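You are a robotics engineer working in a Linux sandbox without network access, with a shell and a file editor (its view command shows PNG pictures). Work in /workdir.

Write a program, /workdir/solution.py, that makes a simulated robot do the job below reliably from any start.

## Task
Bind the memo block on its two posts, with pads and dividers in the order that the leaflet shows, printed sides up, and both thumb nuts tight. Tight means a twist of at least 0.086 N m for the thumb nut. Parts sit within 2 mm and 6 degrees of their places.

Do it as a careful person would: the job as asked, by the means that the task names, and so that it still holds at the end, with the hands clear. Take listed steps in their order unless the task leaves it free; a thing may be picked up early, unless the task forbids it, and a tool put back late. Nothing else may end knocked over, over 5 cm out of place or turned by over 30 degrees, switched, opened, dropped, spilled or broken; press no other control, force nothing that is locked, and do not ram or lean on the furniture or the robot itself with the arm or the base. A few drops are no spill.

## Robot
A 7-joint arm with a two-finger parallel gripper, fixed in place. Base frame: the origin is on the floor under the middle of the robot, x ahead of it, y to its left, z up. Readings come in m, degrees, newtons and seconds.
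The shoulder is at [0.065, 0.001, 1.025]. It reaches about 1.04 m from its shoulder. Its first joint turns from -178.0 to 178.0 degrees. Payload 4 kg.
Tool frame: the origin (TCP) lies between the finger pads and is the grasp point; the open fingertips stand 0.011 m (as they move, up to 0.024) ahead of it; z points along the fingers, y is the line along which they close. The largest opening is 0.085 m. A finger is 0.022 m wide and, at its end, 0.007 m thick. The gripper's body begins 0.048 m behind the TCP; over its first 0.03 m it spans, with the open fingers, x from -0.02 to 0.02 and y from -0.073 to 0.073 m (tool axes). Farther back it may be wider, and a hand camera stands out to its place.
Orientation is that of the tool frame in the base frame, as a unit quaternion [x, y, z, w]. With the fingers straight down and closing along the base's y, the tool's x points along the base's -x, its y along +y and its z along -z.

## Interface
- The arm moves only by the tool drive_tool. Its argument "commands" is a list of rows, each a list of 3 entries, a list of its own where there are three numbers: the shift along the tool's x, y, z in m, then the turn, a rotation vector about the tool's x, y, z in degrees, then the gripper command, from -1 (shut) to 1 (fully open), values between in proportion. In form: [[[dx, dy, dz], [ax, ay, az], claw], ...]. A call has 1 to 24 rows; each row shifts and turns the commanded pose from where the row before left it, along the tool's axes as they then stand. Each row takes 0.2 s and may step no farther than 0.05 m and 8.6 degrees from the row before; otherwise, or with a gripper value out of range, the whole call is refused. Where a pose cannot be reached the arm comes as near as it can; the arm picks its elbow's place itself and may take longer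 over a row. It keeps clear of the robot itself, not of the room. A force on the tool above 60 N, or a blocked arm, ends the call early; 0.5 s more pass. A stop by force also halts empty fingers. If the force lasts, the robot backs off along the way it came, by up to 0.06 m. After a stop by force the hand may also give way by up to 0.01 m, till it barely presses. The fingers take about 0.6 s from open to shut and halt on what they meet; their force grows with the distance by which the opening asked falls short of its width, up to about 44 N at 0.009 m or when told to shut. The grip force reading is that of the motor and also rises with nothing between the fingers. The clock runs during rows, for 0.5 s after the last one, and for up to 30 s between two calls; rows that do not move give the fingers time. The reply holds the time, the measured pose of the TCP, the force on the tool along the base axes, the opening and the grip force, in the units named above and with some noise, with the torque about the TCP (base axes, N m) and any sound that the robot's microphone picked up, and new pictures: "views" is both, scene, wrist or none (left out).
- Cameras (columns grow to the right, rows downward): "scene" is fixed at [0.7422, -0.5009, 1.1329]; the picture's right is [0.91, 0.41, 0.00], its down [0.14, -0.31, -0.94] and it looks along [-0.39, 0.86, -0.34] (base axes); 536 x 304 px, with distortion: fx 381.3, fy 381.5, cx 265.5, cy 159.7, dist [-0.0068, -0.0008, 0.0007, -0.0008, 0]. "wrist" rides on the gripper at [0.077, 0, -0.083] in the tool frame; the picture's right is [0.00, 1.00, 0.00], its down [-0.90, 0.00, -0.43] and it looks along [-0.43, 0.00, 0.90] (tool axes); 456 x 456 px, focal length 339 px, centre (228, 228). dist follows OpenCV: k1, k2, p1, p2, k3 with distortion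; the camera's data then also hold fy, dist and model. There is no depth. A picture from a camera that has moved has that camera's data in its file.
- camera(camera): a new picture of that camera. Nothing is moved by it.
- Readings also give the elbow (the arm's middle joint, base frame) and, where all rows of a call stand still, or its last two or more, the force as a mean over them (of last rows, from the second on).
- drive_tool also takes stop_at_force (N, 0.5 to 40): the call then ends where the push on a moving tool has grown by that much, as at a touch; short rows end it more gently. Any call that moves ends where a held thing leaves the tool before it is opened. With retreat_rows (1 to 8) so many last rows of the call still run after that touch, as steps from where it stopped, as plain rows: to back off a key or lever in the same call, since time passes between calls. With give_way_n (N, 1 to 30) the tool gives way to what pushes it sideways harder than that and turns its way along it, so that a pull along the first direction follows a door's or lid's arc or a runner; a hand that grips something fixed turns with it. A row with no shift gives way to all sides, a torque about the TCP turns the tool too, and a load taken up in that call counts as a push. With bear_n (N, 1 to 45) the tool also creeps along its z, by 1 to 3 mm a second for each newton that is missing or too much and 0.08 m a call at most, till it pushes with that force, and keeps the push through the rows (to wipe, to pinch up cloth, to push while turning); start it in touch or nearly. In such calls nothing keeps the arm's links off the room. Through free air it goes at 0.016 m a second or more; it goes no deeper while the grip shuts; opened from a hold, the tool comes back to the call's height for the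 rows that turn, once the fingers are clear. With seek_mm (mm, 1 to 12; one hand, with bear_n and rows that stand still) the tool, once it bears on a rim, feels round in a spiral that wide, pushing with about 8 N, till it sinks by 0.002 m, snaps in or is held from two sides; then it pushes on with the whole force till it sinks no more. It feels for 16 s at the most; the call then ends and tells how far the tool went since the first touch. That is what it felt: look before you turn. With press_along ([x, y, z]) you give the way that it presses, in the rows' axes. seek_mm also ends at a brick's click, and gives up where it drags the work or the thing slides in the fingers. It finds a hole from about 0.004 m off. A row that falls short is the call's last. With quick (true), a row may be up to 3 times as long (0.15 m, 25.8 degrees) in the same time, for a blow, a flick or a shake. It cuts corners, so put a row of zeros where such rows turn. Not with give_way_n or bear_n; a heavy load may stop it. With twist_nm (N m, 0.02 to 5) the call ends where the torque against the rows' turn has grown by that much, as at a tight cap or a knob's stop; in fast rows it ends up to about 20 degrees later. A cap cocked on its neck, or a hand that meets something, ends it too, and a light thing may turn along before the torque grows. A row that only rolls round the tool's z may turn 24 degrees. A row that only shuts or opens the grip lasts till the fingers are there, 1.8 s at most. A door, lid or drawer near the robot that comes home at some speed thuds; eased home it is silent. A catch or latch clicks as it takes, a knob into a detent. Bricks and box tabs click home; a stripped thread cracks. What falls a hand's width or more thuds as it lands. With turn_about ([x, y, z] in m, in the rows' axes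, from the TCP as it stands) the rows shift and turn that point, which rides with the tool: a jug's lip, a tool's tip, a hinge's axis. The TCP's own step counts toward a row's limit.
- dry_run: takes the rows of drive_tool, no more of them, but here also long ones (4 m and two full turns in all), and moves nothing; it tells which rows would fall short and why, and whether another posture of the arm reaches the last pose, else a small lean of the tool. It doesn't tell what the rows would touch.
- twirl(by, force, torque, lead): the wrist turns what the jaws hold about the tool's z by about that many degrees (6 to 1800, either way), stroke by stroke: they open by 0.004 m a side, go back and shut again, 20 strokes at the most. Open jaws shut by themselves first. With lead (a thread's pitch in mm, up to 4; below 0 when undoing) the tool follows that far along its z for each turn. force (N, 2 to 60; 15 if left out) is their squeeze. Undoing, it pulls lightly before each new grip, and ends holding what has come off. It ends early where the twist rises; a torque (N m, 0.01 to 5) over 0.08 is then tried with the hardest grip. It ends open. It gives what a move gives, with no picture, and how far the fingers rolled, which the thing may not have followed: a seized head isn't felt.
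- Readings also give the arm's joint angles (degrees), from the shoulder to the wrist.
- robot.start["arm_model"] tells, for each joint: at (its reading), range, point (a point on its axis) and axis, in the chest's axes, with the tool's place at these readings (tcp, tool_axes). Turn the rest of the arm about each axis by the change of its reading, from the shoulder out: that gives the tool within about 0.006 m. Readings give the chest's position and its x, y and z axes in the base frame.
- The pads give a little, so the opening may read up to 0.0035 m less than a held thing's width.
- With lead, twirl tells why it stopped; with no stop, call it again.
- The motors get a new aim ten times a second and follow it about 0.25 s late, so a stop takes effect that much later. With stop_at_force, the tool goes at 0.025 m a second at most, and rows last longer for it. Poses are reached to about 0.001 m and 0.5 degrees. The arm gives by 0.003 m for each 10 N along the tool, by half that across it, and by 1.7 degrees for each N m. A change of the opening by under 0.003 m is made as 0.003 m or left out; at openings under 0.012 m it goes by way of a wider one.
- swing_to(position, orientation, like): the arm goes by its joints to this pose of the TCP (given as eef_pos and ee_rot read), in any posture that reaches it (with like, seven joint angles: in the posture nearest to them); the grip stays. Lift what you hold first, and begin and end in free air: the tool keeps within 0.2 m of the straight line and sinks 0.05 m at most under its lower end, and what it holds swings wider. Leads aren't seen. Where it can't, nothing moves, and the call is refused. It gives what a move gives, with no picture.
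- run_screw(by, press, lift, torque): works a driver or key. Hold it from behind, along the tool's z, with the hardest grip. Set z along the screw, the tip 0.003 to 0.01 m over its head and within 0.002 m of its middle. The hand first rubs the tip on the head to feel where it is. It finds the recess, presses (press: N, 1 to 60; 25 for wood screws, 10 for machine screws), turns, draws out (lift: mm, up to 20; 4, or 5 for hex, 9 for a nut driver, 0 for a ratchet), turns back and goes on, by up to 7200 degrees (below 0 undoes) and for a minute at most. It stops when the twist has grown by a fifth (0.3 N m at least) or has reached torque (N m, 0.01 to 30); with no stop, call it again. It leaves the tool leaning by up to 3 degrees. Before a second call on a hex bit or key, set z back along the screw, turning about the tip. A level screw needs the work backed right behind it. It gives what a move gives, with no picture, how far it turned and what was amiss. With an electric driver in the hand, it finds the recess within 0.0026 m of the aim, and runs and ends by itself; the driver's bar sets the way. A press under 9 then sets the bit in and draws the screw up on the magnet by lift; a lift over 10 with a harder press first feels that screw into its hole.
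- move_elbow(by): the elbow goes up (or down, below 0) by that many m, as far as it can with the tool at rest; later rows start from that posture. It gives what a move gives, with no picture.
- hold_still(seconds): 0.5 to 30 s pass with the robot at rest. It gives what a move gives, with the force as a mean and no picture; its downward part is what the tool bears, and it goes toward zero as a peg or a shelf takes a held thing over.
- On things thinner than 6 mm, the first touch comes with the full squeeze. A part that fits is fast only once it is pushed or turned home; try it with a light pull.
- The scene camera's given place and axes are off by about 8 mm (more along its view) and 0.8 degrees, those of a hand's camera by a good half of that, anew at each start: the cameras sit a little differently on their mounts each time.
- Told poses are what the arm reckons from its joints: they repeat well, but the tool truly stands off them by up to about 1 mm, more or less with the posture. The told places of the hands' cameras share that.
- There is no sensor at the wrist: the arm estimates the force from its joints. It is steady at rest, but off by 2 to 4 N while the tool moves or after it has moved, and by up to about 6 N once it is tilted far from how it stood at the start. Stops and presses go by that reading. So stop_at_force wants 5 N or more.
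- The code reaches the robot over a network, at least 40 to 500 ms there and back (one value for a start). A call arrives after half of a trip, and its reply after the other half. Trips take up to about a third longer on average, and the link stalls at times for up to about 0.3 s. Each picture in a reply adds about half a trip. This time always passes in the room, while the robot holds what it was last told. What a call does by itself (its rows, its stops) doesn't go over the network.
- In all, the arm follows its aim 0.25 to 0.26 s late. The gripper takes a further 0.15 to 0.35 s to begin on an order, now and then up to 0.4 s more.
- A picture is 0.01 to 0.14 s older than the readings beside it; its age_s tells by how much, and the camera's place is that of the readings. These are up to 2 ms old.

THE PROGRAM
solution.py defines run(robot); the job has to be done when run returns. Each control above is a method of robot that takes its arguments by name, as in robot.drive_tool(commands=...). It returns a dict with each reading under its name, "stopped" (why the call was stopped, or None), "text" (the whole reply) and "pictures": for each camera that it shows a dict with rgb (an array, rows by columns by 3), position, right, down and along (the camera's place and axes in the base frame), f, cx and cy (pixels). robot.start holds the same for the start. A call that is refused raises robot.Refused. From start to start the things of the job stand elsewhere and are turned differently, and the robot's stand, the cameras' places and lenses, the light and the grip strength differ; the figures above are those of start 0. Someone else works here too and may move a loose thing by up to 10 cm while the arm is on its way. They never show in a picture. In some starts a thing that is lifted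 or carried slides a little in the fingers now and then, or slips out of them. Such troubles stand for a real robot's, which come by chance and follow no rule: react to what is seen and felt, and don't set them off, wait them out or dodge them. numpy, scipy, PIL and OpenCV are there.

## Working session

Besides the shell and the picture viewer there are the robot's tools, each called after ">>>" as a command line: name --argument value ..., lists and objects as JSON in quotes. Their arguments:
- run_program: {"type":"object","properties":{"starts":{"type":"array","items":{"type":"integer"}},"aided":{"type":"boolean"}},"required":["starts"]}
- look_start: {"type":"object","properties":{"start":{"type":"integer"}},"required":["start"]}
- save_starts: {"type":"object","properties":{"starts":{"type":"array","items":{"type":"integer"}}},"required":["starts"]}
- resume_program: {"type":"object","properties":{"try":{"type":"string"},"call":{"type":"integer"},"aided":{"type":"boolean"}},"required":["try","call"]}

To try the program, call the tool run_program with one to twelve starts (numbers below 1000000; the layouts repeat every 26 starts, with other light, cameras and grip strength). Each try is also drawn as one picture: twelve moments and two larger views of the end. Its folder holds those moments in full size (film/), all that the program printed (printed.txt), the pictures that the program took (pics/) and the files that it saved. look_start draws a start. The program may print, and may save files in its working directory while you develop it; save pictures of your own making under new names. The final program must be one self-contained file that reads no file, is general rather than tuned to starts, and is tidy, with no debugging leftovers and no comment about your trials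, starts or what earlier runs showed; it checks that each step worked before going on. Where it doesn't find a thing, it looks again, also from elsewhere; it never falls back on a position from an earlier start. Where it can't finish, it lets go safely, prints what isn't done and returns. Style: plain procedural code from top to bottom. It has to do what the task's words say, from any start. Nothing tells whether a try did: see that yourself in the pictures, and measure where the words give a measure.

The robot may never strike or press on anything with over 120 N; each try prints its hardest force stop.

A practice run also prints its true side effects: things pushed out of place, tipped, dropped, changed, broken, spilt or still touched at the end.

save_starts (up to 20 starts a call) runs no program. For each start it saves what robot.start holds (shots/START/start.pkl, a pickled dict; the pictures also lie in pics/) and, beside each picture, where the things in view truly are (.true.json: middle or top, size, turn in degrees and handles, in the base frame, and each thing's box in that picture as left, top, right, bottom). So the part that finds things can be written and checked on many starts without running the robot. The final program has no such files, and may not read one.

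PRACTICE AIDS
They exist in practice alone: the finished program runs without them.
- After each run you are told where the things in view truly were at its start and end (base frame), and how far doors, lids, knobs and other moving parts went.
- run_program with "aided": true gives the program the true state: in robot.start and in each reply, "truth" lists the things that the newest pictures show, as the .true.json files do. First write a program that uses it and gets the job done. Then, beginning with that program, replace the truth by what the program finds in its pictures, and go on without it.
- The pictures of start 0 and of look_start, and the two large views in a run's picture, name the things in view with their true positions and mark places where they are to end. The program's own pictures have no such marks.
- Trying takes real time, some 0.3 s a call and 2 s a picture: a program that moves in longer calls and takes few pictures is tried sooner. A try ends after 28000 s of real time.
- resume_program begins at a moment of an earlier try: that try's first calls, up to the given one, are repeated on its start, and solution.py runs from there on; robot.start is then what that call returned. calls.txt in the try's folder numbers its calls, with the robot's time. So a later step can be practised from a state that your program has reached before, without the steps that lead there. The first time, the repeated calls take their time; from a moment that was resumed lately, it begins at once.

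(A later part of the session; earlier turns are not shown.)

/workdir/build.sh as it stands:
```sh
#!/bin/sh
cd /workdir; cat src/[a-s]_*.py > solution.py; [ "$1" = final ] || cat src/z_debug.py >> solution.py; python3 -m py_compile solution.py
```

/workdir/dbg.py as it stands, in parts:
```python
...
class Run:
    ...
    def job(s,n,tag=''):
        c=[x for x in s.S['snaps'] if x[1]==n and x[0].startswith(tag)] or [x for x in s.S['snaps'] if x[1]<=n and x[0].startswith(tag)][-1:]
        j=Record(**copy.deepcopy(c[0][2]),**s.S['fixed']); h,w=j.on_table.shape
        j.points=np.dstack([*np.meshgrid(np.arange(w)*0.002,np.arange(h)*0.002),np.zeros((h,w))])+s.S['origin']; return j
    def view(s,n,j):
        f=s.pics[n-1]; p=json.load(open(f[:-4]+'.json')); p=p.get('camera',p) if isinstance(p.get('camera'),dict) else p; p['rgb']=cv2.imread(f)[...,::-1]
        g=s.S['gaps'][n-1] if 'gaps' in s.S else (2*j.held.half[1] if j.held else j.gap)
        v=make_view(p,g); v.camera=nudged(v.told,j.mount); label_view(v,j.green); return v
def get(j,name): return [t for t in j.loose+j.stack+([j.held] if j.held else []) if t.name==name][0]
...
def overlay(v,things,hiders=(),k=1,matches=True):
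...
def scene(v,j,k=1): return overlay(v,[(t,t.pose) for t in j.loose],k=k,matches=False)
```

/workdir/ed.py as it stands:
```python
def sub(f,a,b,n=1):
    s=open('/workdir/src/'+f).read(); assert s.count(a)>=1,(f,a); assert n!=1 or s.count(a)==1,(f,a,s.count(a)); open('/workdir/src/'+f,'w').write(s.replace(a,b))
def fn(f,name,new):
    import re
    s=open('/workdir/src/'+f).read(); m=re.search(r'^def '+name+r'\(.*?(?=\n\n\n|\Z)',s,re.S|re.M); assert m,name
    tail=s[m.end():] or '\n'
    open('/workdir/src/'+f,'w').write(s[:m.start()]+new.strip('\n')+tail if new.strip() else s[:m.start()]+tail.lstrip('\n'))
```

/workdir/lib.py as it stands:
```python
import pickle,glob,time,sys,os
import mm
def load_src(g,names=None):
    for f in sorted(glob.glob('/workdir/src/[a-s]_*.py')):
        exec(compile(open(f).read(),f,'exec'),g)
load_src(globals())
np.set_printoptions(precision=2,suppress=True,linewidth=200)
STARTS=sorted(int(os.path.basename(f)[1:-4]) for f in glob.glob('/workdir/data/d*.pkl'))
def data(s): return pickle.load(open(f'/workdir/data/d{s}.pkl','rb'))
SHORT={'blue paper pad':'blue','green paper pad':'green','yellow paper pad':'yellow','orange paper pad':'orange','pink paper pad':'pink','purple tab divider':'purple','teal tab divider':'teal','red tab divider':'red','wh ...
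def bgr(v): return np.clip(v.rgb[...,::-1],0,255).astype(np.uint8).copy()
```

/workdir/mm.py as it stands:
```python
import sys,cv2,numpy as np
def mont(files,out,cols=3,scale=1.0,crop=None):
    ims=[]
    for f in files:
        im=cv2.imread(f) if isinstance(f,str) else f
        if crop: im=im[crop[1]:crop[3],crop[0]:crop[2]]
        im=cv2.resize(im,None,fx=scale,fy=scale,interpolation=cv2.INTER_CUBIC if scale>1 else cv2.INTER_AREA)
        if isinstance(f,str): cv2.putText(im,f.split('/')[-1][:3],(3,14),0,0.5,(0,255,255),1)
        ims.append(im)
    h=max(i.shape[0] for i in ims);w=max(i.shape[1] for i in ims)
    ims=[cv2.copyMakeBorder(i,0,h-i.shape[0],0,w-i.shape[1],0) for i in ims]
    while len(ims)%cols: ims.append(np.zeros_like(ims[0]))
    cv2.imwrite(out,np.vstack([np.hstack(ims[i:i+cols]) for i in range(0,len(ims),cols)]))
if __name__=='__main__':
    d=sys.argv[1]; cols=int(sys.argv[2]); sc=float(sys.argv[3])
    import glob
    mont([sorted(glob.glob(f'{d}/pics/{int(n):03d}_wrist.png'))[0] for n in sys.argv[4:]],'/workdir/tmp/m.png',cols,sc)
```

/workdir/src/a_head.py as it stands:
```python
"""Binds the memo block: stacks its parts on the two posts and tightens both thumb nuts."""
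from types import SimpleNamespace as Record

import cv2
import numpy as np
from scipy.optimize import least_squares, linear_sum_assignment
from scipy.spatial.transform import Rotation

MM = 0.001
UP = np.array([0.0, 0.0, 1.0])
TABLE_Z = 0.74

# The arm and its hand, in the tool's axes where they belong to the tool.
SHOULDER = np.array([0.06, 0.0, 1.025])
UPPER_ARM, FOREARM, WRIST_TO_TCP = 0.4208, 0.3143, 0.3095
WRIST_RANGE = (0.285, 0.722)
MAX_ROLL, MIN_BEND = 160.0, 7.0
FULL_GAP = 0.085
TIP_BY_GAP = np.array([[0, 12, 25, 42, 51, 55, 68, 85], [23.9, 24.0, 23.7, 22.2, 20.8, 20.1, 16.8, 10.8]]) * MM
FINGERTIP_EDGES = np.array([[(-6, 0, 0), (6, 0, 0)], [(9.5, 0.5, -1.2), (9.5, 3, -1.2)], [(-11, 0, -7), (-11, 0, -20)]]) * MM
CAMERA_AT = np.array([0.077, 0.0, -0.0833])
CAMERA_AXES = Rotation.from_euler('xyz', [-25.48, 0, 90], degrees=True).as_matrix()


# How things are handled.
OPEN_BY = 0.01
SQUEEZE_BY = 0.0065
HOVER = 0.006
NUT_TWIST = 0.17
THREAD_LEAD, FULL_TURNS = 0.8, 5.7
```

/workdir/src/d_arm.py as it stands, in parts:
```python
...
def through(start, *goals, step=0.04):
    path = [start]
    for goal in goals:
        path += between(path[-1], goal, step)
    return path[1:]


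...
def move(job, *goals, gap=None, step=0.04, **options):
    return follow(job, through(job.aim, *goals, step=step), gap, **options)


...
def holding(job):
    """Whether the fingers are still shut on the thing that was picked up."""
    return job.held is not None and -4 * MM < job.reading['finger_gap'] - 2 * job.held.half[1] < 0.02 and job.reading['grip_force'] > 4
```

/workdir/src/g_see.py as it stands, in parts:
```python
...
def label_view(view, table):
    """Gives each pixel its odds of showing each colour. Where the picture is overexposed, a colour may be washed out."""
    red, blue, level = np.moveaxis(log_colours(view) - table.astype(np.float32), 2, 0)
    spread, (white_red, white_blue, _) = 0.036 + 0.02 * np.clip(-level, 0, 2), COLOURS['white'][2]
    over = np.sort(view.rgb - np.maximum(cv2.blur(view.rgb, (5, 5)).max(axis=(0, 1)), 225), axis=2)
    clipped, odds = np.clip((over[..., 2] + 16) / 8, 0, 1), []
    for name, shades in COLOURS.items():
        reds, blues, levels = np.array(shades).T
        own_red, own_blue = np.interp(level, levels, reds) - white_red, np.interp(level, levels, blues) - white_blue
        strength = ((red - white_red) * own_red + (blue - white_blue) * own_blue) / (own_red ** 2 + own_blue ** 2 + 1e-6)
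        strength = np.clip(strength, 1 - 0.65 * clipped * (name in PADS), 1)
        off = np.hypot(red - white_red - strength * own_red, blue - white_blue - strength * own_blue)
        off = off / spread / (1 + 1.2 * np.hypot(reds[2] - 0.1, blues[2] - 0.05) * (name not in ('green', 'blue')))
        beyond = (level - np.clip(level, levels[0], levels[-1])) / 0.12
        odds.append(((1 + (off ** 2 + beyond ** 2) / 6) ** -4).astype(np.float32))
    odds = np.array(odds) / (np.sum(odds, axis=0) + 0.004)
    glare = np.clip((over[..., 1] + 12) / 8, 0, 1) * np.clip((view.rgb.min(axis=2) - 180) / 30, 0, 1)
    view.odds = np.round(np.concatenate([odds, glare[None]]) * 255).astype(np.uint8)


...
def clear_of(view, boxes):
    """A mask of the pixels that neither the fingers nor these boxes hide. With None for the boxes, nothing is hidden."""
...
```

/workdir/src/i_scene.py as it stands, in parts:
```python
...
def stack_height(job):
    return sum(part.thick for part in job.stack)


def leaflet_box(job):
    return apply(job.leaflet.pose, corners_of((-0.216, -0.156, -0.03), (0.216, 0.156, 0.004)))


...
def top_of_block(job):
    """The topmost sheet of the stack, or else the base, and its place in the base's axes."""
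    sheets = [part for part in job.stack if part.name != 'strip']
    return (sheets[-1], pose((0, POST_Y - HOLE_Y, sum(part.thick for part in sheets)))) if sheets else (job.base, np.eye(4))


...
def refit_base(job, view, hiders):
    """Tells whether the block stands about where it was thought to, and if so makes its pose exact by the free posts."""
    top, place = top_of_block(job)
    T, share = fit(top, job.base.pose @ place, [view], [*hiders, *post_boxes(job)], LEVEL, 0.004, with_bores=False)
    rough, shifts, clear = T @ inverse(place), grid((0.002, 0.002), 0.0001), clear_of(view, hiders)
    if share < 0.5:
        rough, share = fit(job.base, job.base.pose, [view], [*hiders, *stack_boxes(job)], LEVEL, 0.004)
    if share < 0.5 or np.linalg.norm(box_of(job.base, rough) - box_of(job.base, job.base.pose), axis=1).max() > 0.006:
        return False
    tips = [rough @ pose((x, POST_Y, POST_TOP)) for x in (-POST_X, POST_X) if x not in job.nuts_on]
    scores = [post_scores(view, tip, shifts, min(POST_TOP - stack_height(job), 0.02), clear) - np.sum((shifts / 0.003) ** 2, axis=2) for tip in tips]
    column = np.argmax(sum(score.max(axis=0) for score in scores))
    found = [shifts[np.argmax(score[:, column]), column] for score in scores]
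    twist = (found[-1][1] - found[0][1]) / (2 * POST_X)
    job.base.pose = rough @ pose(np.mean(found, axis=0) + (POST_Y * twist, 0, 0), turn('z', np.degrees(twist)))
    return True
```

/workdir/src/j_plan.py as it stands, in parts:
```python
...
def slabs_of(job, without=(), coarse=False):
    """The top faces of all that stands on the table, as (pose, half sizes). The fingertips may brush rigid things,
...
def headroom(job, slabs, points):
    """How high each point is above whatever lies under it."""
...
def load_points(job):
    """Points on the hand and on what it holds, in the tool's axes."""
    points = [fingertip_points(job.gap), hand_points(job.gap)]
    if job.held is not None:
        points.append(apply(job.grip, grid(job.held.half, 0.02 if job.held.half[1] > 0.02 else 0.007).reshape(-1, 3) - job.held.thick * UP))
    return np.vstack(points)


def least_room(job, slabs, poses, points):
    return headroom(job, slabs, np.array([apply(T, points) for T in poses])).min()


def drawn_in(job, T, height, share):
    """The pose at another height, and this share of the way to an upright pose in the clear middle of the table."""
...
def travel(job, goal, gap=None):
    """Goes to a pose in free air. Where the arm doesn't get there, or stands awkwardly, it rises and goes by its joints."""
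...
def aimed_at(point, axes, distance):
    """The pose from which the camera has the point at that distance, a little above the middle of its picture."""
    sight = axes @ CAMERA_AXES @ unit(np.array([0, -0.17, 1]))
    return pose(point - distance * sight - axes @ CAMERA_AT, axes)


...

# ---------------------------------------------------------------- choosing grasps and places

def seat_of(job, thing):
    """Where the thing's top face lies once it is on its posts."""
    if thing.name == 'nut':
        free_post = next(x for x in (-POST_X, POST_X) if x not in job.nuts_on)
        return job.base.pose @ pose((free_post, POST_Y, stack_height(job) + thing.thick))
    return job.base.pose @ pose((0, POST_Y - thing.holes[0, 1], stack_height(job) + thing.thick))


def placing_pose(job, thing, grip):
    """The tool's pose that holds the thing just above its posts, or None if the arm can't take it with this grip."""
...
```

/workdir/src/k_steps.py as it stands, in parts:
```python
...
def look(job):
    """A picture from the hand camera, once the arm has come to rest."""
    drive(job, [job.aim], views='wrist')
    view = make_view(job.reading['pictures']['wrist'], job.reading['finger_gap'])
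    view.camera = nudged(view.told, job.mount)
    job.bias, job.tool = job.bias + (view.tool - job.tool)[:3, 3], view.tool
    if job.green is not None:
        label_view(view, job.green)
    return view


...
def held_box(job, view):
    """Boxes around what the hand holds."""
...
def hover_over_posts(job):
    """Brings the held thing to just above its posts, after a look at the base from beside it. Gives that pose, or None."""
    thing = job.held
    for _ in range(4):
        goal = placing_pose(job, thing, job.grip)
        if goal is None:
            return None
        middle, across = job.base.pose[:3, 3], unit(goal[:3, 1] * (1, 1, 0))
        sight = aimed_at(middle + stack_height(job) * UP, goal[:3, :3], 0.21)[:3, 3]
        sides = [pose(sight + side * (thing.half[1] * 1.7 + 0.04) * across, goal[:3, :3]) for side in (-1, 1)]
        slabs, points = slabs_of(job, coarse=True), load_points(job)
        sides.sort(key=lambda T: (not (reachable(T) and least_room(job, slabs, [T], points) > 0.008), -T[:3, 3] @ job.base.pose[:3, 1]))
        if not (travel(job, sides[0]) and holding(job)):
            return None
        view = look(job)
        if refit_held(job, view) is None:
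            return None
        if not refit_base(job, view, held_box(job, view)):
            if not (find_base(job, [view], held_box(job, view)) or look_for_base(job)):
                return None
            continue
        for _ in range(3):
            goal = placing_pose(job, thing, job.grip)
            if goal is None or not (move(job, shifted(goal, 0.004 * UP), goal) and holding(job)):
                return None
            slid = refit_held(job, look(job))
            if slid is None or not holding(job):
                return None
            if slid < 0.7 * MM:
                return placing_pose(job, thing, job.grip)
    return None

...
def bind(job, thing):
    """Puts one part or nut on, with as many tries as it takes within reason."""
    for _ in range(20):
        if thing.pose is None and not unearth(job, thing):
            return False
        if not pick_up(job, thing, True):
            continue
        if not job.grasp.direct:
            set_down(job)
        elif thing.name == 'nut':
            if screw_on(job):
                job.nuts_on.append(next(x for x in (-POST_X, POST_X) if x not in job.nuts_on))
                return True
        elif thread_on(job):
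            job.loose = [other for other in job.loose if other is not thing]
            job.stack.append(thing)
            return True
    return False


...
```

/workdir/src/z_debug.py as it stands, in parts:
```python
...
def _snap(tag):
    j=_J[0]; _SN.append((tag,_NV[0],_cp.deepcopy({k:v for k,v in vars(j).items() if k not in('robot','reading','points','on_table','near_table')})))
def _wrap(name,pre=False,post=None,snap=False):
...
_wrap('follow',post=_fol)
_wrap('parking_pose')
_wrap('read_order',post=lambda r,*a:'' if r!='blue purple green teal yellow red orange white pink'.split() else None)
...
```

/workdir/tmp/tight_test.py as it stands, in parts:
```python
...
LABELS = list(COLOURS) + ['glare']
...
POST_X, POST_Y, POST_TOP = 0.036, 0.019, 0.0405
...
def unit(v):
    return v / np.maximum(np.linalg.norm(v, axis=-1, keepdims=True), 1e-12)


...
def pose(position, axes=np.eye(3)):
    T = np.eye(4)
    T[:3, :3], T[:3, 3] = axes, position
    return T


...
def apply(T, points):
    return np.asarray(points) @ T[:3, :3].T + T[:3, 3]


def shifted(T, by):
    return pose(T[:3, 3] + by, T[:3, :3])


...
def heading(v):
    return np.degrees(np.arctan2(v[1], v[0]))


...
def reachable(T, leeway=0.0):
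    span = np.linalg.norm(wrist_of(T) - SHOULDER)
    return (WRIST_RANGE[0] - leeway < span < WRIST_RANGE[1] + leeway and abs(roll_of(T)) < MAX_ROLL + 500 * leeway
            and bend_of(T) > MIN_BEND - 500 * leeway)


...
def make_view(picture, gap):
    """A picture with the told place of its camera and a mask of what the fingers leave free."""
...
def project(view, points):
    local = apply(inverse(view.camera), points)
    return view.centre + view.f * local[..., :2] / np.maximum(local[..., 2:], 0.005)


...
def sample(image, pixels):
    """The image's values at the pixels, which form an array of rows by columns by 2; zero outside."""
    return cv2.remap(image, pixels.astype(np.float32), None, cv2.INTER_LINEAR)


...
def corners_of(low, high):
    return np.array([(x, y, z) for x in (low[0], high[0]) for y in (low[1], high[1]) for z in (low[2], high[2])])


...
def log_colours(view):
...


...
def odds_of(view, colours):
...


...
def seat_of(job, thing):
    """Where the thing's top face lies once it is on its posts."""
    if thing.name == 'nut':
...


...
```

```bash
cd /workdir; N=14 ./show.sh 113 116 123 106 110; tail -30 runs/032_start113/log.txt | cut -c1-150
```

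```text
== runs/032_start113
   88 v12  refit_held  -> 2.34m (-8.5 -0.1 17.3 y180.0 t29.3) gap52.0 F33 sh0.41 0.85
   88 v12  route (276.5 739.3 799.7 y20.4 t25.4) -> None NO ROUTE to (522.1 509.8 859.7 y-172.0 t29.3)
  101 v12  route (399.4 367.7 1009.8 y-172.0 t15.5) -> None NO ROUTE to (522.1 509.8 859.7 y-172.0 t29.3)
  101 v12  hover_over_posts -> None
  103 v12  SHORT stopped in row 5: the held thing left the tool; the commanded pose is now the measured one want (320.7 381.8 788.1 y180.0 t29.3) at (348.6 376.5 898.5 y-
  106 v12  thread_on -> False
  106 v12  unearth blue
  110 v13  look_for -> True
  110 v13  unearth -> True
  290 v43  best_grasp yellow -> plan(skew-12/0 spin0 lean38 shift0 depth5.0 cost7.1 roll70 INDIRECT) (781.0 358.5 743.8 y94.8 t0.0) sh1.00
  296 v44  best_grasp yellow -> plan(skew-12/0 spin0 lean38 shift0 depth5.0 cost7.1 roll70 INDIRECT) (780.7 358.7 743.8 y94.9 t0.0) sh0.94
  308 v45  refit_held  -> 2.33m (-4.9 -1.3 20.7 y-15.0 t36.7) gap54.1 F42 sh0.19 0.88
  610 v89  refit_held  -> 2.09m (-5.6 0.1 19.0 y0.1 t13.6) gap52.0 F33 sh0.59 0.88
  727 v104 SHORT stopped in row 7: the held thing left the tool; the commanded pose is now the measured one want (401.6 439.1 917.0 y50.0 t0.0) at (399.9 437.3 915.5 y49. 
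..19
== runs/032_start116
   93 v14  refit_held  -> 2.10m (-7.5 0.0 18.6 y-0.5 t38.2) gap52.1 F19 sh0.38 0.89
  126 v20  best_grasp yellow -> plan(skew28/-16 spin180 lean30 shift11 depth4.5 cost5.7 roll-62 INDIRECT) (793.3 296.3 756.5 y123.3 t20.0) sh0.97
  133 v21  best_grasp yellow -> plan(skew28/-16 spin180 lean30 shift11 depth5.3 cost5.7 roll-62 INDIRECT) (793.4 296.3 756.4 y123.3 t19.5) sh0.95
  144 v21  SHORT clock: 143.9|eef_pos: [0.7849, 0.3082, 0.7684]|ee_rot: [0.932, -0.232, 0.257, 0.105]|contact_force: [0.0, 0.1, 4.9]|mean force: [0.0, 0.18, 4.86]|ft_t wa
  156 v23  best_grasp yellow -> plan(skew20/-4 spin180 lean46 shift-3 depth4.0 cost4.6 roll-50 INDIRECT) (808.7 292.3 754.2 y139.9 t19.7) sh1.00
  162 v24  best_grasp yellow -> plan(skew20/-4 spin180 lean46 shift-3 depth3.9 cost4.6 roll-50 INDIRECT) (808.8 292.3 754.2 y139.9 t19.5) sh0.95
  173 v25  refit_held  -> 4.90m (-6.7 -0.1 17.3 y-158.2 t45.4) gap55.9 F31 sh0.19 0.86
  210 v29  SHORT stopped in row 6: the held thing left the tool; the commanded pose is now the measured one want (565.8 319.1 880.3 y155.8 t14.8) at (615.7 316.2 859.8 y1
  210 v29  hover_over_posts -> None
  213 v29  thread_on -> False
  213 v29  unearth purple
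  216 v30  look_for -> True
  216 v30  unearth -> True
  243 v33  SHORT stopped in row 7: the held thing left the tool; the commanded pose is now the measured one want (545.6 511.9 881.2 y-24.1 t13.9) at (557.1 488.1 872.2 y- 
..61
== runs/032_start123
  179 v28  best_grasp green -> plan(skew28/0 spin180 lean14 shift0 depth3.8 cost8.9 roll-147 INDIRECT) (67.0 448.6 755.0 y111.6 t15.4) sh0.95
  187 v29  best_grasp green -> plan(skew28/0 spin180 lean14 shift0 depth4.0 cost8.6 roll-146 INDIRECT) (67.3 448.7 755.6 y111.6 t14.4) sh0.95
  198 v29  SHORT stopped in row 3: the held thing left the tool; the commanded pose is now the measured one want (65.7 445.6 771.4 y-44.6 t21.2) at (64.1 445.9 775.8 y-44
  201 v29  unearth green
  206 v30  look_for -> True
  206 v30  unearth -> True
  210 v31  best_grasp green -> plan(skew0/12 spin0 lean14 shift48 depth2.1 cost9.3 roll39 INDIRECT) (53.9 442.4 751.0 y130.7 t18.1) sh0.97
  216 v32  best_grasp green -> plan(skew0/8 spin0 lean14 shift48 depth3.9 cost7.2 roll38 INDIRECT) (54.2 442.7 751.5 y130.6 t16.4) sh0.83
  261 v37  refit_held  -> 2.23m (-5.0 0.0 18.1 y-179.8 t14.1) gap52.1 F18 sh0.49 0.88
  737 v106 is_seated strip -> [False True] flat0.81 free0.80 off3.3 shows0.98 tilt21.5 dz3.0 base (410.3 363.4 766.4 y-74.9 t0.0)
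  737 v106 thread_on -> False
  764 v111 unearth strip
  769 v113 look_for -> True
  769 v113 unearth -> True 
..23
== runs/032_start106
   68 v10  best_grasp blue -> plan(spin180 lean14 shift-8 depth4.9 cost5.0 roll-7 INDIRECT) (289.5 397.4 747.5 y-129.5 t5.7) sh0.96
   72 v11  best_grasp blue -> plan(spin180 lean14 shift-8 depth5.2 cost5.0 roll-7 INDIRECT) (289.3 397.4 747.9 y-129.5 t5.6) sh0.96
   94 v14  best_grasp blue -> plan(spin180 lean14 shift0 depth5.0 cost4.7 roll14 INDIRECT) (510.0 286.9 744.3 y-135.1 t0.0) sh0.99
   98 v15  best_grasp blue -> plan(spin180 lean14 shift0 depth5.0 cost4.7 roll14 INDIRECT) (509.9 287.0 744.3 y-135.1 t0.0) sh0.92
  119 v18  best_grasp blue -> plan(spin180 lean14 shift0 depth5.0 cost4.7 roll14 INDIRECT) (509.9 286.8 744.3 y-135.0 t0.0) sh0.98
  122 v19  best_grasp blue -> plan(spin180 lean14 shift0 depth5.0 cost4.7 roll14 INDIRECT) (509.8 286.8 744.3 y-135.0 t0.0) sh0.96
  141 v22  best_grasp blue -> plan(spin180 lean14 shift0 depth5.0 cost4.7 roll14 INDIRECT) (509.6 287.2 744.3 y-135.0 t0.0) sh0.99
  144 v23  best_grasp blue -> plan(spin180 lean14 shift0 depth5.0 cost4.7 roll14 INDIRECT) (509.6 287.2 744.3 y-135.0 t0.0) sh0.96
  168 v26  best_grasp blue -> plan(spin180 lean14 shift0 depth5.0 cost4.7 roll14 INDIRECT) (509.8 287.0 744.3 y-135.0 t0.0) sh0.99
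  171 v27  best_grasp blue -> plan(spin180 lean14 shift0 depth5.0 cost4.7 roll14 INDIRECT) (509.6 287.0 744.3 y-135.0 t0.0) sh0.94
  193 v30  best_grasp blue -> plan(spin180 lean14 shift0 depth5.0 cost4.7 roll15 INDIRECT) (509.7 287.3 744.3 y-134.6 t0.0) sh0.98
  196 v31  best_grasp blue -> plan(spin180 lean14 shift0 depth5.0 cost4.7 roll15 INDIRECT) (509.6 287.5 744.3 y-134.5 t0.0) sh0.95
  223 v34  best_grasp blue -> plan(spin180 lean14 shift0 depth5.0 cost4.7 roll14 INDIRECT) (510.2 287.1 744.3 y-135.1 t0.0) sh0.98
  227 v35  best_grasp blue -> plan(spin180 lean14 shift0 depth5.0 cost4.7 roll14 INDIRECT) (510.0 287.2 744.3 y-135.1 t0.0) sh0.93 
..40
== runs/032_start110
  372 v50  best_grasp red -> None (269.4 370.6 755.3 y-45.0 t0.0) sh1.00
  376 v51  best_grasp red -> None (269.5 370.6 755.3 y-45.0 t0.0) sh1.00
  379 v52  best_grasp red -> None (269.4 370.6 755.3 y-45.0 t0.0) sh1.00
  382 v53  best_grasp red -> None (269.4 370.6 755.3 y-45.0 t0.0) sh1.00
  386 v54  best_grasp red -> None (269.4 370.6 755.3 y-45.0 t0.0) sh1.00
  389 v55  best_grasp red -> None (269.4 370.6 755.3 y-45.0 t0.0) sh1.00
  392 v56  best_grasp red -> None (269.5 370.6 755.3 y-45.0 t0.0) sh1.00
  396 v57  best_grasp red -> None (269.4 370.6 755.3 y-44.9 t0.0) sh1.00
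  399 v58  best_grasp red -> None (269.4 370.6 755.3 y-45.0 t0.0) sh1.00
  402 v59  best_grasp red -> None (269.4 370.6 755.3 y-45.0 t0.0) sh1.00
  406 v60  best_grasp red -> None (269.4 370.6 755.3 y-45.0 t0.0) sh1.00
  409 v61  best_grasp red -> None (269.4 370.6 755.3 y-45.0 t0.0) sh1.00
  412 v62  best_grasp red -> None (269.4 370.6 755.3 y-44.9 t0.0) sh1.00
  416 v63  best_grasp red -> None (269.4 370.6 755.3 y-45.0 t0.0) sh1.00 
..20
  666 v96   refit_held  -> 1.30m (-5.9 -0.0 19.6 y-179.8 t13.2) gap14.0 F28 sh0.86 0.95
  666 v96  pick_up -> True gap14.0 F28
  666 v96  thread_on
  666 v96   hover_over_posts
  673 v97    refit_held  -> 0.00m (-5.9 -0.0 19.6 y-179.8 t13.2) gap14.0 F28 sh0.84 0.86
  673 v97    refit_base  -> True (458.6 416.0 765.8 y6.6 t0.0)
  676 v98    refit_held  -> 0.72m (-6.3 -0.1 20.1 y-179.9 t13.3) gap14.0 F28 sh0.80 0.84
  678 v99    refit_held  -> 0.00m (-6.3 -0.1 20.1 y-179.9 t13.3) gap14.0 F29 sh0.84 0.84
  678 v99   hover_over_posts -> (457.9 434.9 835.3 y6.7 t13.3) 
  698 v99   ease_down (457.9 434.9 835.3 y6.7 t13.3) -> 11.40m of 10.5 miss [ 0.55 -0.36  0.53 -0.27] F[-2.3, -1.2, 0.7]
  698 v100  refit_held  -> 0.83m (-6.4 -0.1 20.5 y-180.0 t13.9) gap14.0 F27 sh0.80 0.84
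  705 v101  is_seated strip -> [True True] flat0.99 free1.00 off0.1 shows0.99 tilt3.0 dz-0.5 base (459.2 416.5 765.8 y6.9 t0.0)
  705 v101 thread_on -> True 
  705 v101 pick_up nut True
  708 v102  best_grasp nut -> plan(spin45 lean0 shift0 depth9.5 cost0.0 roll3 direct) (396.9 299.9 754.5 y0.0 t0.0) sh1.00
  712 v103  best_grasp nut -> plan(spin30 lean0 shift0 depth9.5 cost0.0 roll-4 direct) (396.8 300.0 752.8 y7.4 t0.0) sh0.88
  720 v103  feel  -> 0.13m  z767.2
  725 v104  refit_held  -> 0.41m (0.6 -0.0 14.4 y38.2 t0.3) gap22.1 F33 sh0.79 0.83
  725 v104 pick_up -> True gap22.1 F33
  725 v104 screw_on
  725 v104  hover_over_posts
  727 v104   SHORT stopped in row 7: the held thing left the tool; the commanded pose is now the measured one want (401.6 439.1 917.0 y50.0 t0.0) at (
  727 v104  hover_over_posts -> None 
  727 v104  set_down
  729 v104  set_down -> None 
  729 v104 screw_on -> False 
  729 v104 unearth nut
  729 v104  look_for nut
  764 v117  look_for -> False 
  764 v117 unearth -> False 
```

```bash
cd /workdir; python3 - <<'P'
from dbg import *
from mm import mont
R=Run('032_start113')
mont([R.pics[i-1] for i in (104,105,106,107,108,109,110,111)],'tmp/m.png',4,0.8)
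P
sed -n '/v104/,$p' runs/032_start113/log.txt | grep SHORT | cut -c1-300; grep -n "72[0-9]\.[0-9] s" runs/032_start113/calls.txt
```

```text
  727 v104   SHORT stopped in row 7: the held thing left the tool; the commanded pose is now the measured one want (401.6 439.1 917.0 y50.0 t0.0) at (399.9 437.3 915.5 y49.5 t0.2) [40.6, 41.4, -21.8, 73.6, 15.5, 68.0, -13.6]
559:559 721.4 s drive_tool
560:560 722.9 s drive_tool
561:561 723.9 s drive_tool
562:562 724.7 s drive_tool
563:563 726.6 s drive_tool
564:564 728.2 s drive_tool
565:565 729.4 s drive_tool
```

View /workdir/tmp/m.png

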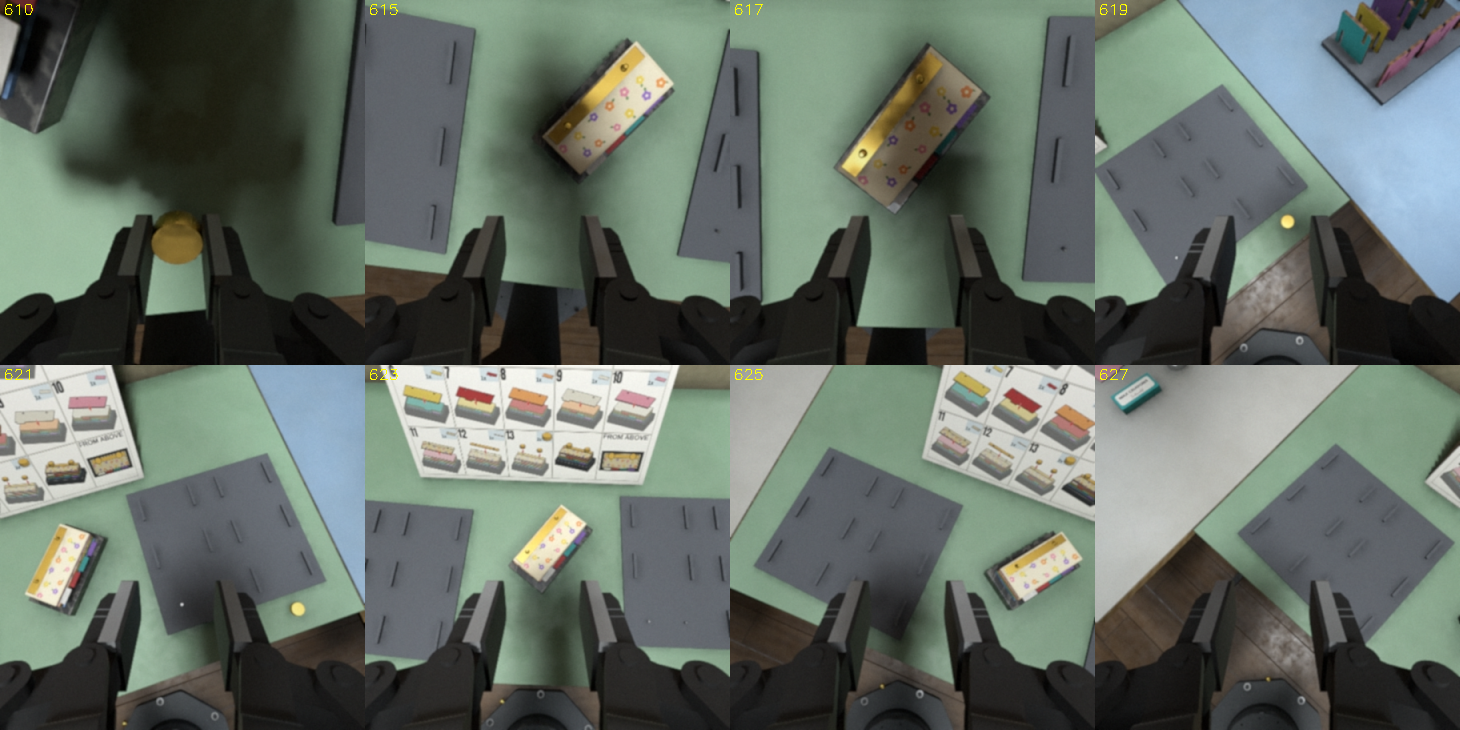

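```bash
cd /workdir; grep -c "left the tool" runs/02[1-3]*/log.txt runs/032*/log.txt | grep -v ":0"; sed -n '/v33 /,/v42 /p' runs/032_start116/log.txt | cut -c1-170 | head -24; python3 - <<'P'
from dbg import *
from mm import mont
ims=[]
R=Run('032_start116'); j=R.job(36); ims.append(scene(R.view(36,j),j))
R=Run('032_start123'); j=R.job(106,'is_seated'); v=R.view(106,j); p=get(j,'strip'); ims.append(overlay(v,[(p,seat_of(j,p)),(j.base,j.base.pose)],matches=False))
R=Run('032_start110'); j=R.job(50,'best_grasp'); ims.append(scene(R.view(50,j),j))
print([(b.pose[:3,3],heading(b.pose[:3,0])) for b in j.boards],[(t.name,t.pose[:3,3]) for t in j.loose if t.pose is not None])
mont(ims,'tmp/m.png',3,1)
P
```

```text
runs/021_start107/log.txt:2
runs/021_start108/log.txt:1
runs/022_start118/log.txt:1
runs/023_start105/log.txt:1
runs/023_start108/log.txt:2
runs/023_start109/log.txt:7
runs/023_start112/log.txt:1
runs/023_start116/log.txt:1
runs/023_start118/log.txt:1
runs/023_start123/log.txt:2
runs/032_start113/log.txt:2
runs/032_start116/log.txt:3
runs/032_start118/log.txt:2
runs/032_start123/log.txt:1
  240 v33   refit_held  -> 1.00m (-5.3 -0.0 17.7 y0.3 t13.9) gap52.1 F19 sh0.52 0.89
  240 v33  pick_up -> True gap52.1 F19
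  240 v33  thread_on
  240 v33   hover_over_posts
  243 v33    SHORT stopped in row 7: the held thing left the tool; the commanded pose is now the measured one want (545.6 511.9 881.2 y-24.1 t13.9) at (557.1 488.1 872.2 
  243 v33   hover_over_posts -> None 
  243 v33   set_down
  245 v33   set_down -> None 
  245 v33  thread_on -> False 
  245 v33  unearth purple
  245 v33   look_for purple
  248 v34   look_for -> True 
  248 v34  unearth -> True 
  248 v34  pick_up purple True
  251 v35   best_grasp purple -> plan(skew12/-4 spin180 lean38 shift-3 depth5.5 cost7.6 roll-66 INDIRECT) (585.8 467.8 763.4 y158.5 t32.6) sh0.43
  257 v36  pick_up -> False gap65.6 F0
  257 v36  pick_up purple True
  261 v37   best_grasp purple -> None (590.1 466.3 754.9 y151.8 t28.5) sh0.85
  261 v37  pick_up -> False gap65.6 F0
  261 v37  pick_up purple True
  266 v38   best_grasp purple -> plan(skew20/0 spin180 lean54 shift-38 depth1.0 cost12.8 roll-54 INDIRECT) (590.0 466.3 754.9 y151.9 t28.5) sh0.87
  272 v39   best_grasp purple -> plan(skew20/0 spin180 lean54 shift-38 depth1.2 cost12.6 roll-54 INDIRECT) (590.1 466.3 755.0 y151.9 t28.4) sh0.87
  283 v39   feel  -> 1.41m  z775.8
  286 v39   SHORT stopped in row 5: the held thing left the tool; the commanded pose is now the measured one want (614.1 462.4 806.1 y18.8 t51.9) at (614.2 462.4 805.7 y1
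[(array([0.7 , 0.07, 0.75]), np.float64(132.94652676224493)), (array([0.28, 0.49, 0.75]), np.float64(135.18475044116914))] [('pink', array([0.38, 0.66, 0.75])), ('white', array([0.85, 0.  , 0.76])), ('red', array([0.27, 0.37, 0.76])), ('cover', array([0.27, 0.36, 0.76])), ('strip', array([ 0.69, -0.05,  0.76])), ('nut', array([0.48, 0.15, 0.75])), ('nut', array([ 0.74, -0.05,  0.76]))]
```

View /workdir/tmp/m.png

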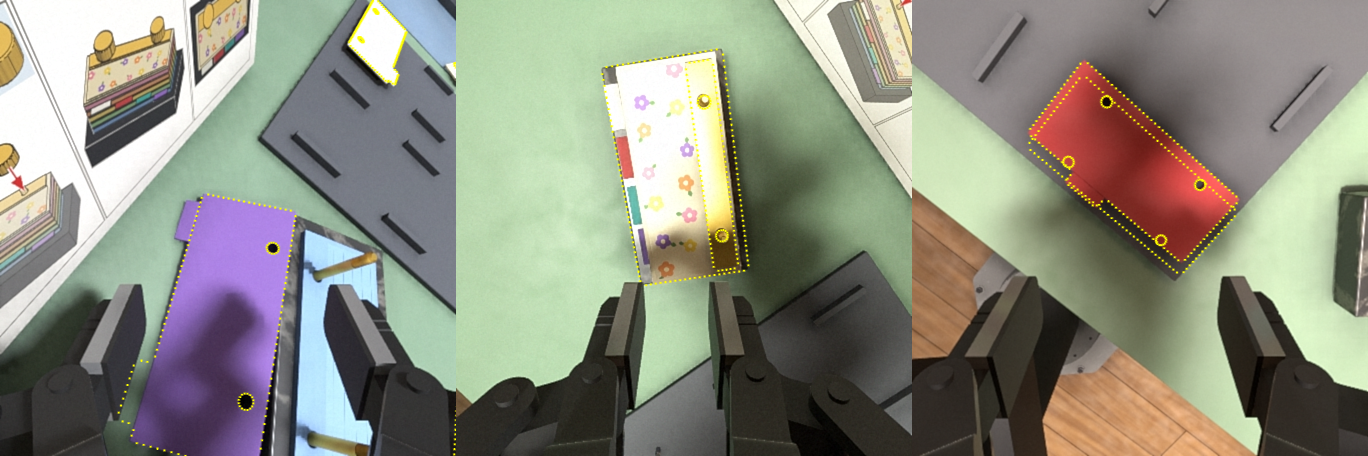

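```bash
cd /workdir
python3 - <<'P'
from dbg import *
from mm import mont
R=Run('032_start110')
last=None
for tag,n,d in R.S['snaps']:
    if 'loose' in d:
        cur={t.name:(None if t.pose is None else t.pose[:2,3].round(2).tolist()) for t in d['loose'] if t.name in('white','cover')}
        if cur!=last: print(n,tag[:20],cur); last=cur
j=R.job(9,'pick_up'); ims=[]
for n in (1,2,4,5):
    v=R.view(n,j); p=project(v,np.array([0.83,0.04,0.75]))
    if 0<p[0]<456 and 0<p[1]<456:
        x,y=np.clip(p.astype(int),70,386); c=np.s_[y-70:y+70,x-70:x+70]
        lab=np.dstack([odds_of(v,[LABELS.index(k)]) for k in('white','cream','glare')])*255
        ims+=[bgr(v)[c],lab.astype(np.uint8)[c]]
mont(ims,'tmp/m.png',4,2.2)
P
```

```text
0 take_stock  {'white': None, 'cover': None}
9 pick_up blue {'white': [0.85, 0.0], 'cover': [0.27, 0.37]}
50 best_grasp red {'white': [0.85, 0.0], 'cover': [0.27, 0.36]}
51 best_grasp red {'white': [0.85, 0.0], 'cover': [0.26, 0.36]}
```

View /workdir/tmp/m.png

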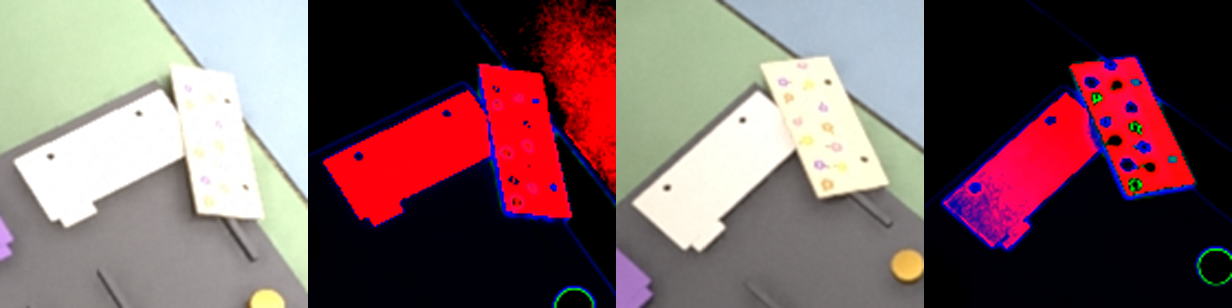

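```bash
cd /workdir; python3 - <<'P'
from dbg import *
R=Run('032_start110')
j=R.job(9,'pick_up'); print(j.green)
for n in (1,2):
    v=R.view(n,j); lc=log_colours(v)-j.green
    for name,q in (('white',(0.80,0.085,0.755)),('cover',(0.851,0.002,0.755)),('cover',(0.83,-0.012,0.755)),('table',(0.86,0.15,0.74))):
        p=project(v,np.array(q)).astype(int); o=v.odds[:,p[1],p[0]]
        print(n,name,v.rgb[p[1],p[0]],lc[p[1],p[0]],{LABELS[k]:int(o[k]) for k in np.argsort(-o.astype(int))[:3]})
P
```

```text
[-0.1  -0.21  5.28]Traceback (most recent call last):
  File "<stdin>", line 7, in <module>
IndexError: index 478 is out of bounds for axis 1 with size 456
```

```bash
cd /workdir; python3 - <<'P'
from dbg import *
R=Run('032_start110')
j=R.job(9,'pick_up')
for n in (1,2,3,4,5):
    v=R.view(n,j); lc=log_colours(v)-j.green
    for name,q in (('white',(0.80,0.085,0.755)),('cover',(0.851,0.002,0.755)),('cover',(0.83,-0.012,0.755)),('table',(0.86,0.15,0.74))):
        p=project(v,np.array(q)).astype(int)
        if p.min()<0 or p.max()>455: continue
        o=v.odds[:,p[1],p[0]]
        print(n,name,v.rgb[p[1],p[0]],lc[p[1],p[0]],{LABELS[k]:int(o[k]) for k in np.argsort(-o.astype(int))[:3]})
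P
```

```text
3 table [171. 191. 153.] [-0.01 -0.01 -0.  ] {'table': 252, 'green': 1, 'white': 0}
4 white [255. 255. 254.] [0.09 0.2  0.28] {'glare': 255, 'blue': 224, 'white': 13}
4 cover [255. 255. 252.] [0.1  0.19 0.28] {'glare': 255, 'blue': 215, 'white': 18}
4 cover [254. 255. 254.] [0.09 0.21 0.28] {'glare': 255, 'blue': 226, 'pink': 12}
4 table [194. 214. 172.] [-0.   -0.    0.11] {'table': 252, 'green': 2, 'white': 0}
5 white [255. 253. 236.] [0.1  0.14 0.27] {'glare': 255, 'white': 91, 'blue': 80}
5 cover [255. 255. 224.] [0.1  0.08 0.28] {'glare': 255, 'green': 174, 'white': 21}
5 cover [255. 254. 232.] [0.11 0.12 0.27] {'glare': 255, 'white': 94, 'green': 69}
5 table [151. 167. 134.] [-0.   -0.01 -0.12] {'table': 252, 'green': 1, 'white': 0}
```

```bash
cd /workdir; python3 - <<'P'
from ed import *
sub('g_see.py','''    clipped, odds = np.clip((over[..., 2] + 16) / 8, 0, 1), []
''','''    glare = np.clip((over[..., 1] + 12) / 8, 0, 1) * np.clip((view.rgb.min(axis=2) - 180) / 30, 0, 1)
    clipped, odds = np.clip((over[..., 2] + 16) / 8, 0, 1) * (1 - glare), []
''')
sub('g_see.py','''    odds = np.array(odds) / (np.sum(odds, axis=0) + 0.004)
    glare = np.clip((over[..., 1] + 12) / 8, 0, 1) * np.clip((view.rgb.min(axis=2) - 180) / 30, 0, 1)
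''','''    odds = np.array(odds) / (np.sum(odds, axis=0) + 0.004)
''')
fn('j_plan.py','route','''
def skimming(job, slabs, points, path):
    """The path with its heights changed so that the load is carried low and rises only where it has to."""
    places = np.array([T[:3, 3] for T in path])
    clouds = np.array([apply(T, points) for T in path])
    room = np.minimum(headroom(job, slabs, clouds).min(axis=1) - 0.014, clouds[..., 2].min(axis=1) - job.table_z - CARRY_HEIGHT)
    needs = np.r_[places[0, 2], (places[:, 2] - room)[1:-1], places[-1, 2]]
    apart = np.linalg.norm((clouds[1:] - clouds[:-1])[..., :2], axis=2)[:, -1].clip(0.008).cumsum()
    apart = abs(np.subtract.outer(*[np.r_[0, apart]] * 2))
    heights = (needs - 1.5 * np.maximum(apart - 0.016, 0)).max(axis=1)
    return through(path[0], *(shifted(T, (z - T[2, 3]) * UP) for T, z in zip(path, heights)), path[-1], step=0.018)


def route(job, start, goal):
    """The shortest low way from start to goal that the arm can follow with the hand and its load clear of everything."""
    slabs, points, loaded = slabs_of(job, coarse=True), load_points(job), job.held is not None
    needed = min(0.012, least_room(job, slabs, (start, goal), points) - MM)
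    lowest = min(start[2, 3], goal[2, 3])
    ways = [(rise * (1 + 4 * loaded) + 0.25 * max(shares) + 0.05 * sum(shares), rise, shares) for rise in (0, 0.025, 0.05, 0.08, 0.12, 0.18, 0.25)
            for shares in ((0, 0), (0.25, 0.25), (0.5, 0), (0, 0.5), (0.6, 0.6), (1, 0), (0, 1), (1, 1))]
    for _, rise, shares in sorted(ways):
        stops = [drawn_in(job, T, max(T[2, 3], lowest + rise), share) for T, share in zip((start, goal), shares)]
        close = through(start, *stops, goal, step=0.015)
        if loaded and rise == 0:
            close = skimming(job, slabs, points, close)
        if all(reachable(T, 0.006) for T in close[3:]) and least_room(job, slabs, close, points) > needed:
            return close if loaded else through(start, *stops, goal)
    return None
''')
sub('a_head.py','HOVER = 0.006','HOVER, CARRY_HEIGHT = 0.006, 0.024')
sub('j_plan.py','''

# ---------------------------------------------------------------- choosing grasps and places
''','''

def sighting_pose(job, hover):
    """A low pose near the hover pose from which the camera sees the free posts and the block past what the hand holds."""
    ahead, across = unit(hover[:3, 0] * (1, 1, 0)), unit(hover[:3, 1] * (1, 1, 0))
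    (top, place), foot = top_of_block(job), max(stack_height(job), POST_TOP - 0.02)
    posts = np.vstack([corners_of((x - 0.007, POST_Y - 0.007, foot), (x + 0.007, POST_Y + 0.007, POST_TOP)) for x in free_posts(job)])
    marks = [apply(job.base.pose, posts), apply(job.base.pose @ place, top.rim[:, :3])]
    slabs, points = slabs_of(job, coarse=True), load_points(job)
    poses = [shifted(hover, rise * UP + side * across - back * ahead) for rise in (0.004, 0.02, 0.04, 0.07)
             for side in np.arange(-6, 7) * 0.015 for back in (0, 0.02, 0.04, 0.06)]
    for T in sorted(poses, key=lambda T: 4 * T[2, 3] + np.linalg.norm((T - hover)[:2, 3]) + np.linalg.norm((T - job.aim)[:2, 3])):
        view = Record(**{**vars(job.view), 'tool': T, 'camera': T @ pose(CAMERA_AT, CAMERA_AXES)})
        clear = clear_of(view, held_box(job, view))
        post_share, rim_share = (sample(clear, project(view, spots[None])).mean() for spots in marks)
        if post_share > 0.999 and rim_share > 0.55 and reachable(T) and least_room(job, slabs, [T], points) > 0.005:
            return T
    return None


# ---------------------------------------------------------------- choosing grasps and places
''')
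sub('j_plan.py','''        free_post = next(x for x in (-POST_X, POST_X) if x not in job.nuts_on)
        return job.base.pose @ pose((free_post, POST_Y''','''        return job.base.pose @ pose((free_posts(job)[0], POST_Y''')
sub('i_scene.py','''def leaflet_box(job):''','''def free_posts(job):
    return [x for x in (-POST_X, POST_X) if x not in job.nuts_on]


def leaflet_box(job):''')
sub('i_scene.py',"for x in (-POST_X, POST_X) if x not in job.nuts_on]\n    scores","for x in free_posts(job)]\n    scores")
sub('k_steps.py',"job.nuts_on.append(next(x for x in (-POST_X, POST_X) if x not in job.nuts_on))","job.nuts_on.append(free_posts(job)[0])")
sub('k_steps.py',"    view = make_view(job.reading['pictures']['wrist'], job.reading['finger_gap'])","    view = job.view = make_view(job.reading['pictures']['wrist'], job.reading['finger_gap'])")
sub('k_steps.py','''        if goal is None:
            return None
        middle, across = job.base.pose[:3, 3], unit(goal[:3, 1] * (1, 1, 0))
        sight = aimed_at(middle + stack_height(job) * UP, goal[:3, :3], 0.21)[:3, 3]
        sides = [pose(sight + side * (thing.half[1] * 1.7 + 0.04) * across, goal[:3, :3]) for side in (-1, 1)]
        slabs, points = slabs_of(job, coarse=True), load_points(job)
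        sides.sort(key=lambda T: (not (reachable(T) and least_room(job, slabs, [T], points) > 0.008), -T[:3, 3] @ job.base.pose[:3, 1]))
        if not (travel(job, sides[0]) and holding(job)):
            return None
''','''        beside = None if goal is None else sighting_pose(job, goal)
        if beside is None or not (travel(job, beside) and holding(job)):
            return None
''')
sub('k_steps.py',"move(job, shifted(goal, 0.004 * UP), goal) and","move(job, shifted(goal, 0.004 * UP), goal, step=0.018) and")
sub('z_debug.py',"if k not in('robot','reading',","if k not in('robot','view','reading',")
sub('z_debug.py',"_wrap('parking_pose')","_wrap('parking_pose'); _wrap('sighting_pose',post=lambda r,j,h:'' if r is None else str(((r-h)[:3,3]@j.base.pose[:3,:3]*1000).round()))")
sub('../dbg.py',"+s.S['origin']; return j","+s.S['origin']\n        if j.green is not None: j.view=s.view(max(n,1),j)\n        return j")
P
python3 - <<'P'
from dbg import *
import time
for r in ('032_start113','032_start118','032_start111','023_start112','023_start129','032_start110'):
    R=Run(r); out=[]
    for tag,n,d in R.S['snaps']:
        if tag.startswith('hover_over'):
            j=R.job(n,'hover_over'); h=placing_pose(j,j.held,j.grip); t=time.time(); T=sighting_pose(j,h); t=time.time()-t
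            p=None if T is None else route(j,j.aim,T)
            out.append('%s %s %s'%(j.held.name[:3],None if T is None else ((T-h)[:3,3]@j.base.pose[:3,:3]*1000).round().astype(int).tolist(), None if p is None else '%d/%.0f/%.0f'%(len(p),np.median([q[2,3] for q in p])*1000-740,max(q[2,3] for q in p)*1000-740)))
    print(r,' | '.join(out).replace(', ',','),'t%.1f'%t)
P
```

```text
032_start113 blu [40,-75,20] 37/83/116 | blu [-61,-75,40] 13/105/135 | pur [-60,-30,4] 22/103/104 | gre [-60,75,4] 32/54/98 | tea [-40,75,4] 16/70/97 | yel [-60,-30,4] 21/103/104 | red [-60,-30,4] 23/86/104 | ora [-60,-45,4] 22/103/104 | whi [-60,-45,4] 30/58/104 | pin [-60,60,4] 28/52/104 | cov [-60,-45,4] 23/104/105 | str [-20,-75,4] 29/52/99 | nut [-4,-25,4] 13/104/108 t0.0
032_start118 blu [-40,-30,4] 18/103/104 | pur [-40,-60,4] 25/100/104 | gre [60,-30,4] 43/63/104 | tea [60,-45,4] 26/100/104 | yel [-60,-45,4] 17/103/104 | yel [-60,-45,4] 11/104/104 | red [40,-30,4] 32/61/104 | ora [60,-45,4] 13/100/104 | whi [-40,-60,4] 19/60/104 | pin [60,-45,4] 18/72/104 | cov [60,-60,4] 30/62/104 | str [-20,-75,4] 34/52/101 | nut [-1,-20,4] 20/82/107 | nut [39,-46,20] 26/55/119 t0.0Traceback (most recent call last):
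  File "<stdin>", line 7, in <module>
  File "/workdir/src/j_plan.py", line 139, in sighting_pose
    ahead, across = unit(hover[:3, 0] * (1, 1, 0)), unit(hover[:3, 1] * (1, 1, 0))
                         ~~~~~^^^^^^^
TypeError: 'NoneType' object is not subscriptable
```

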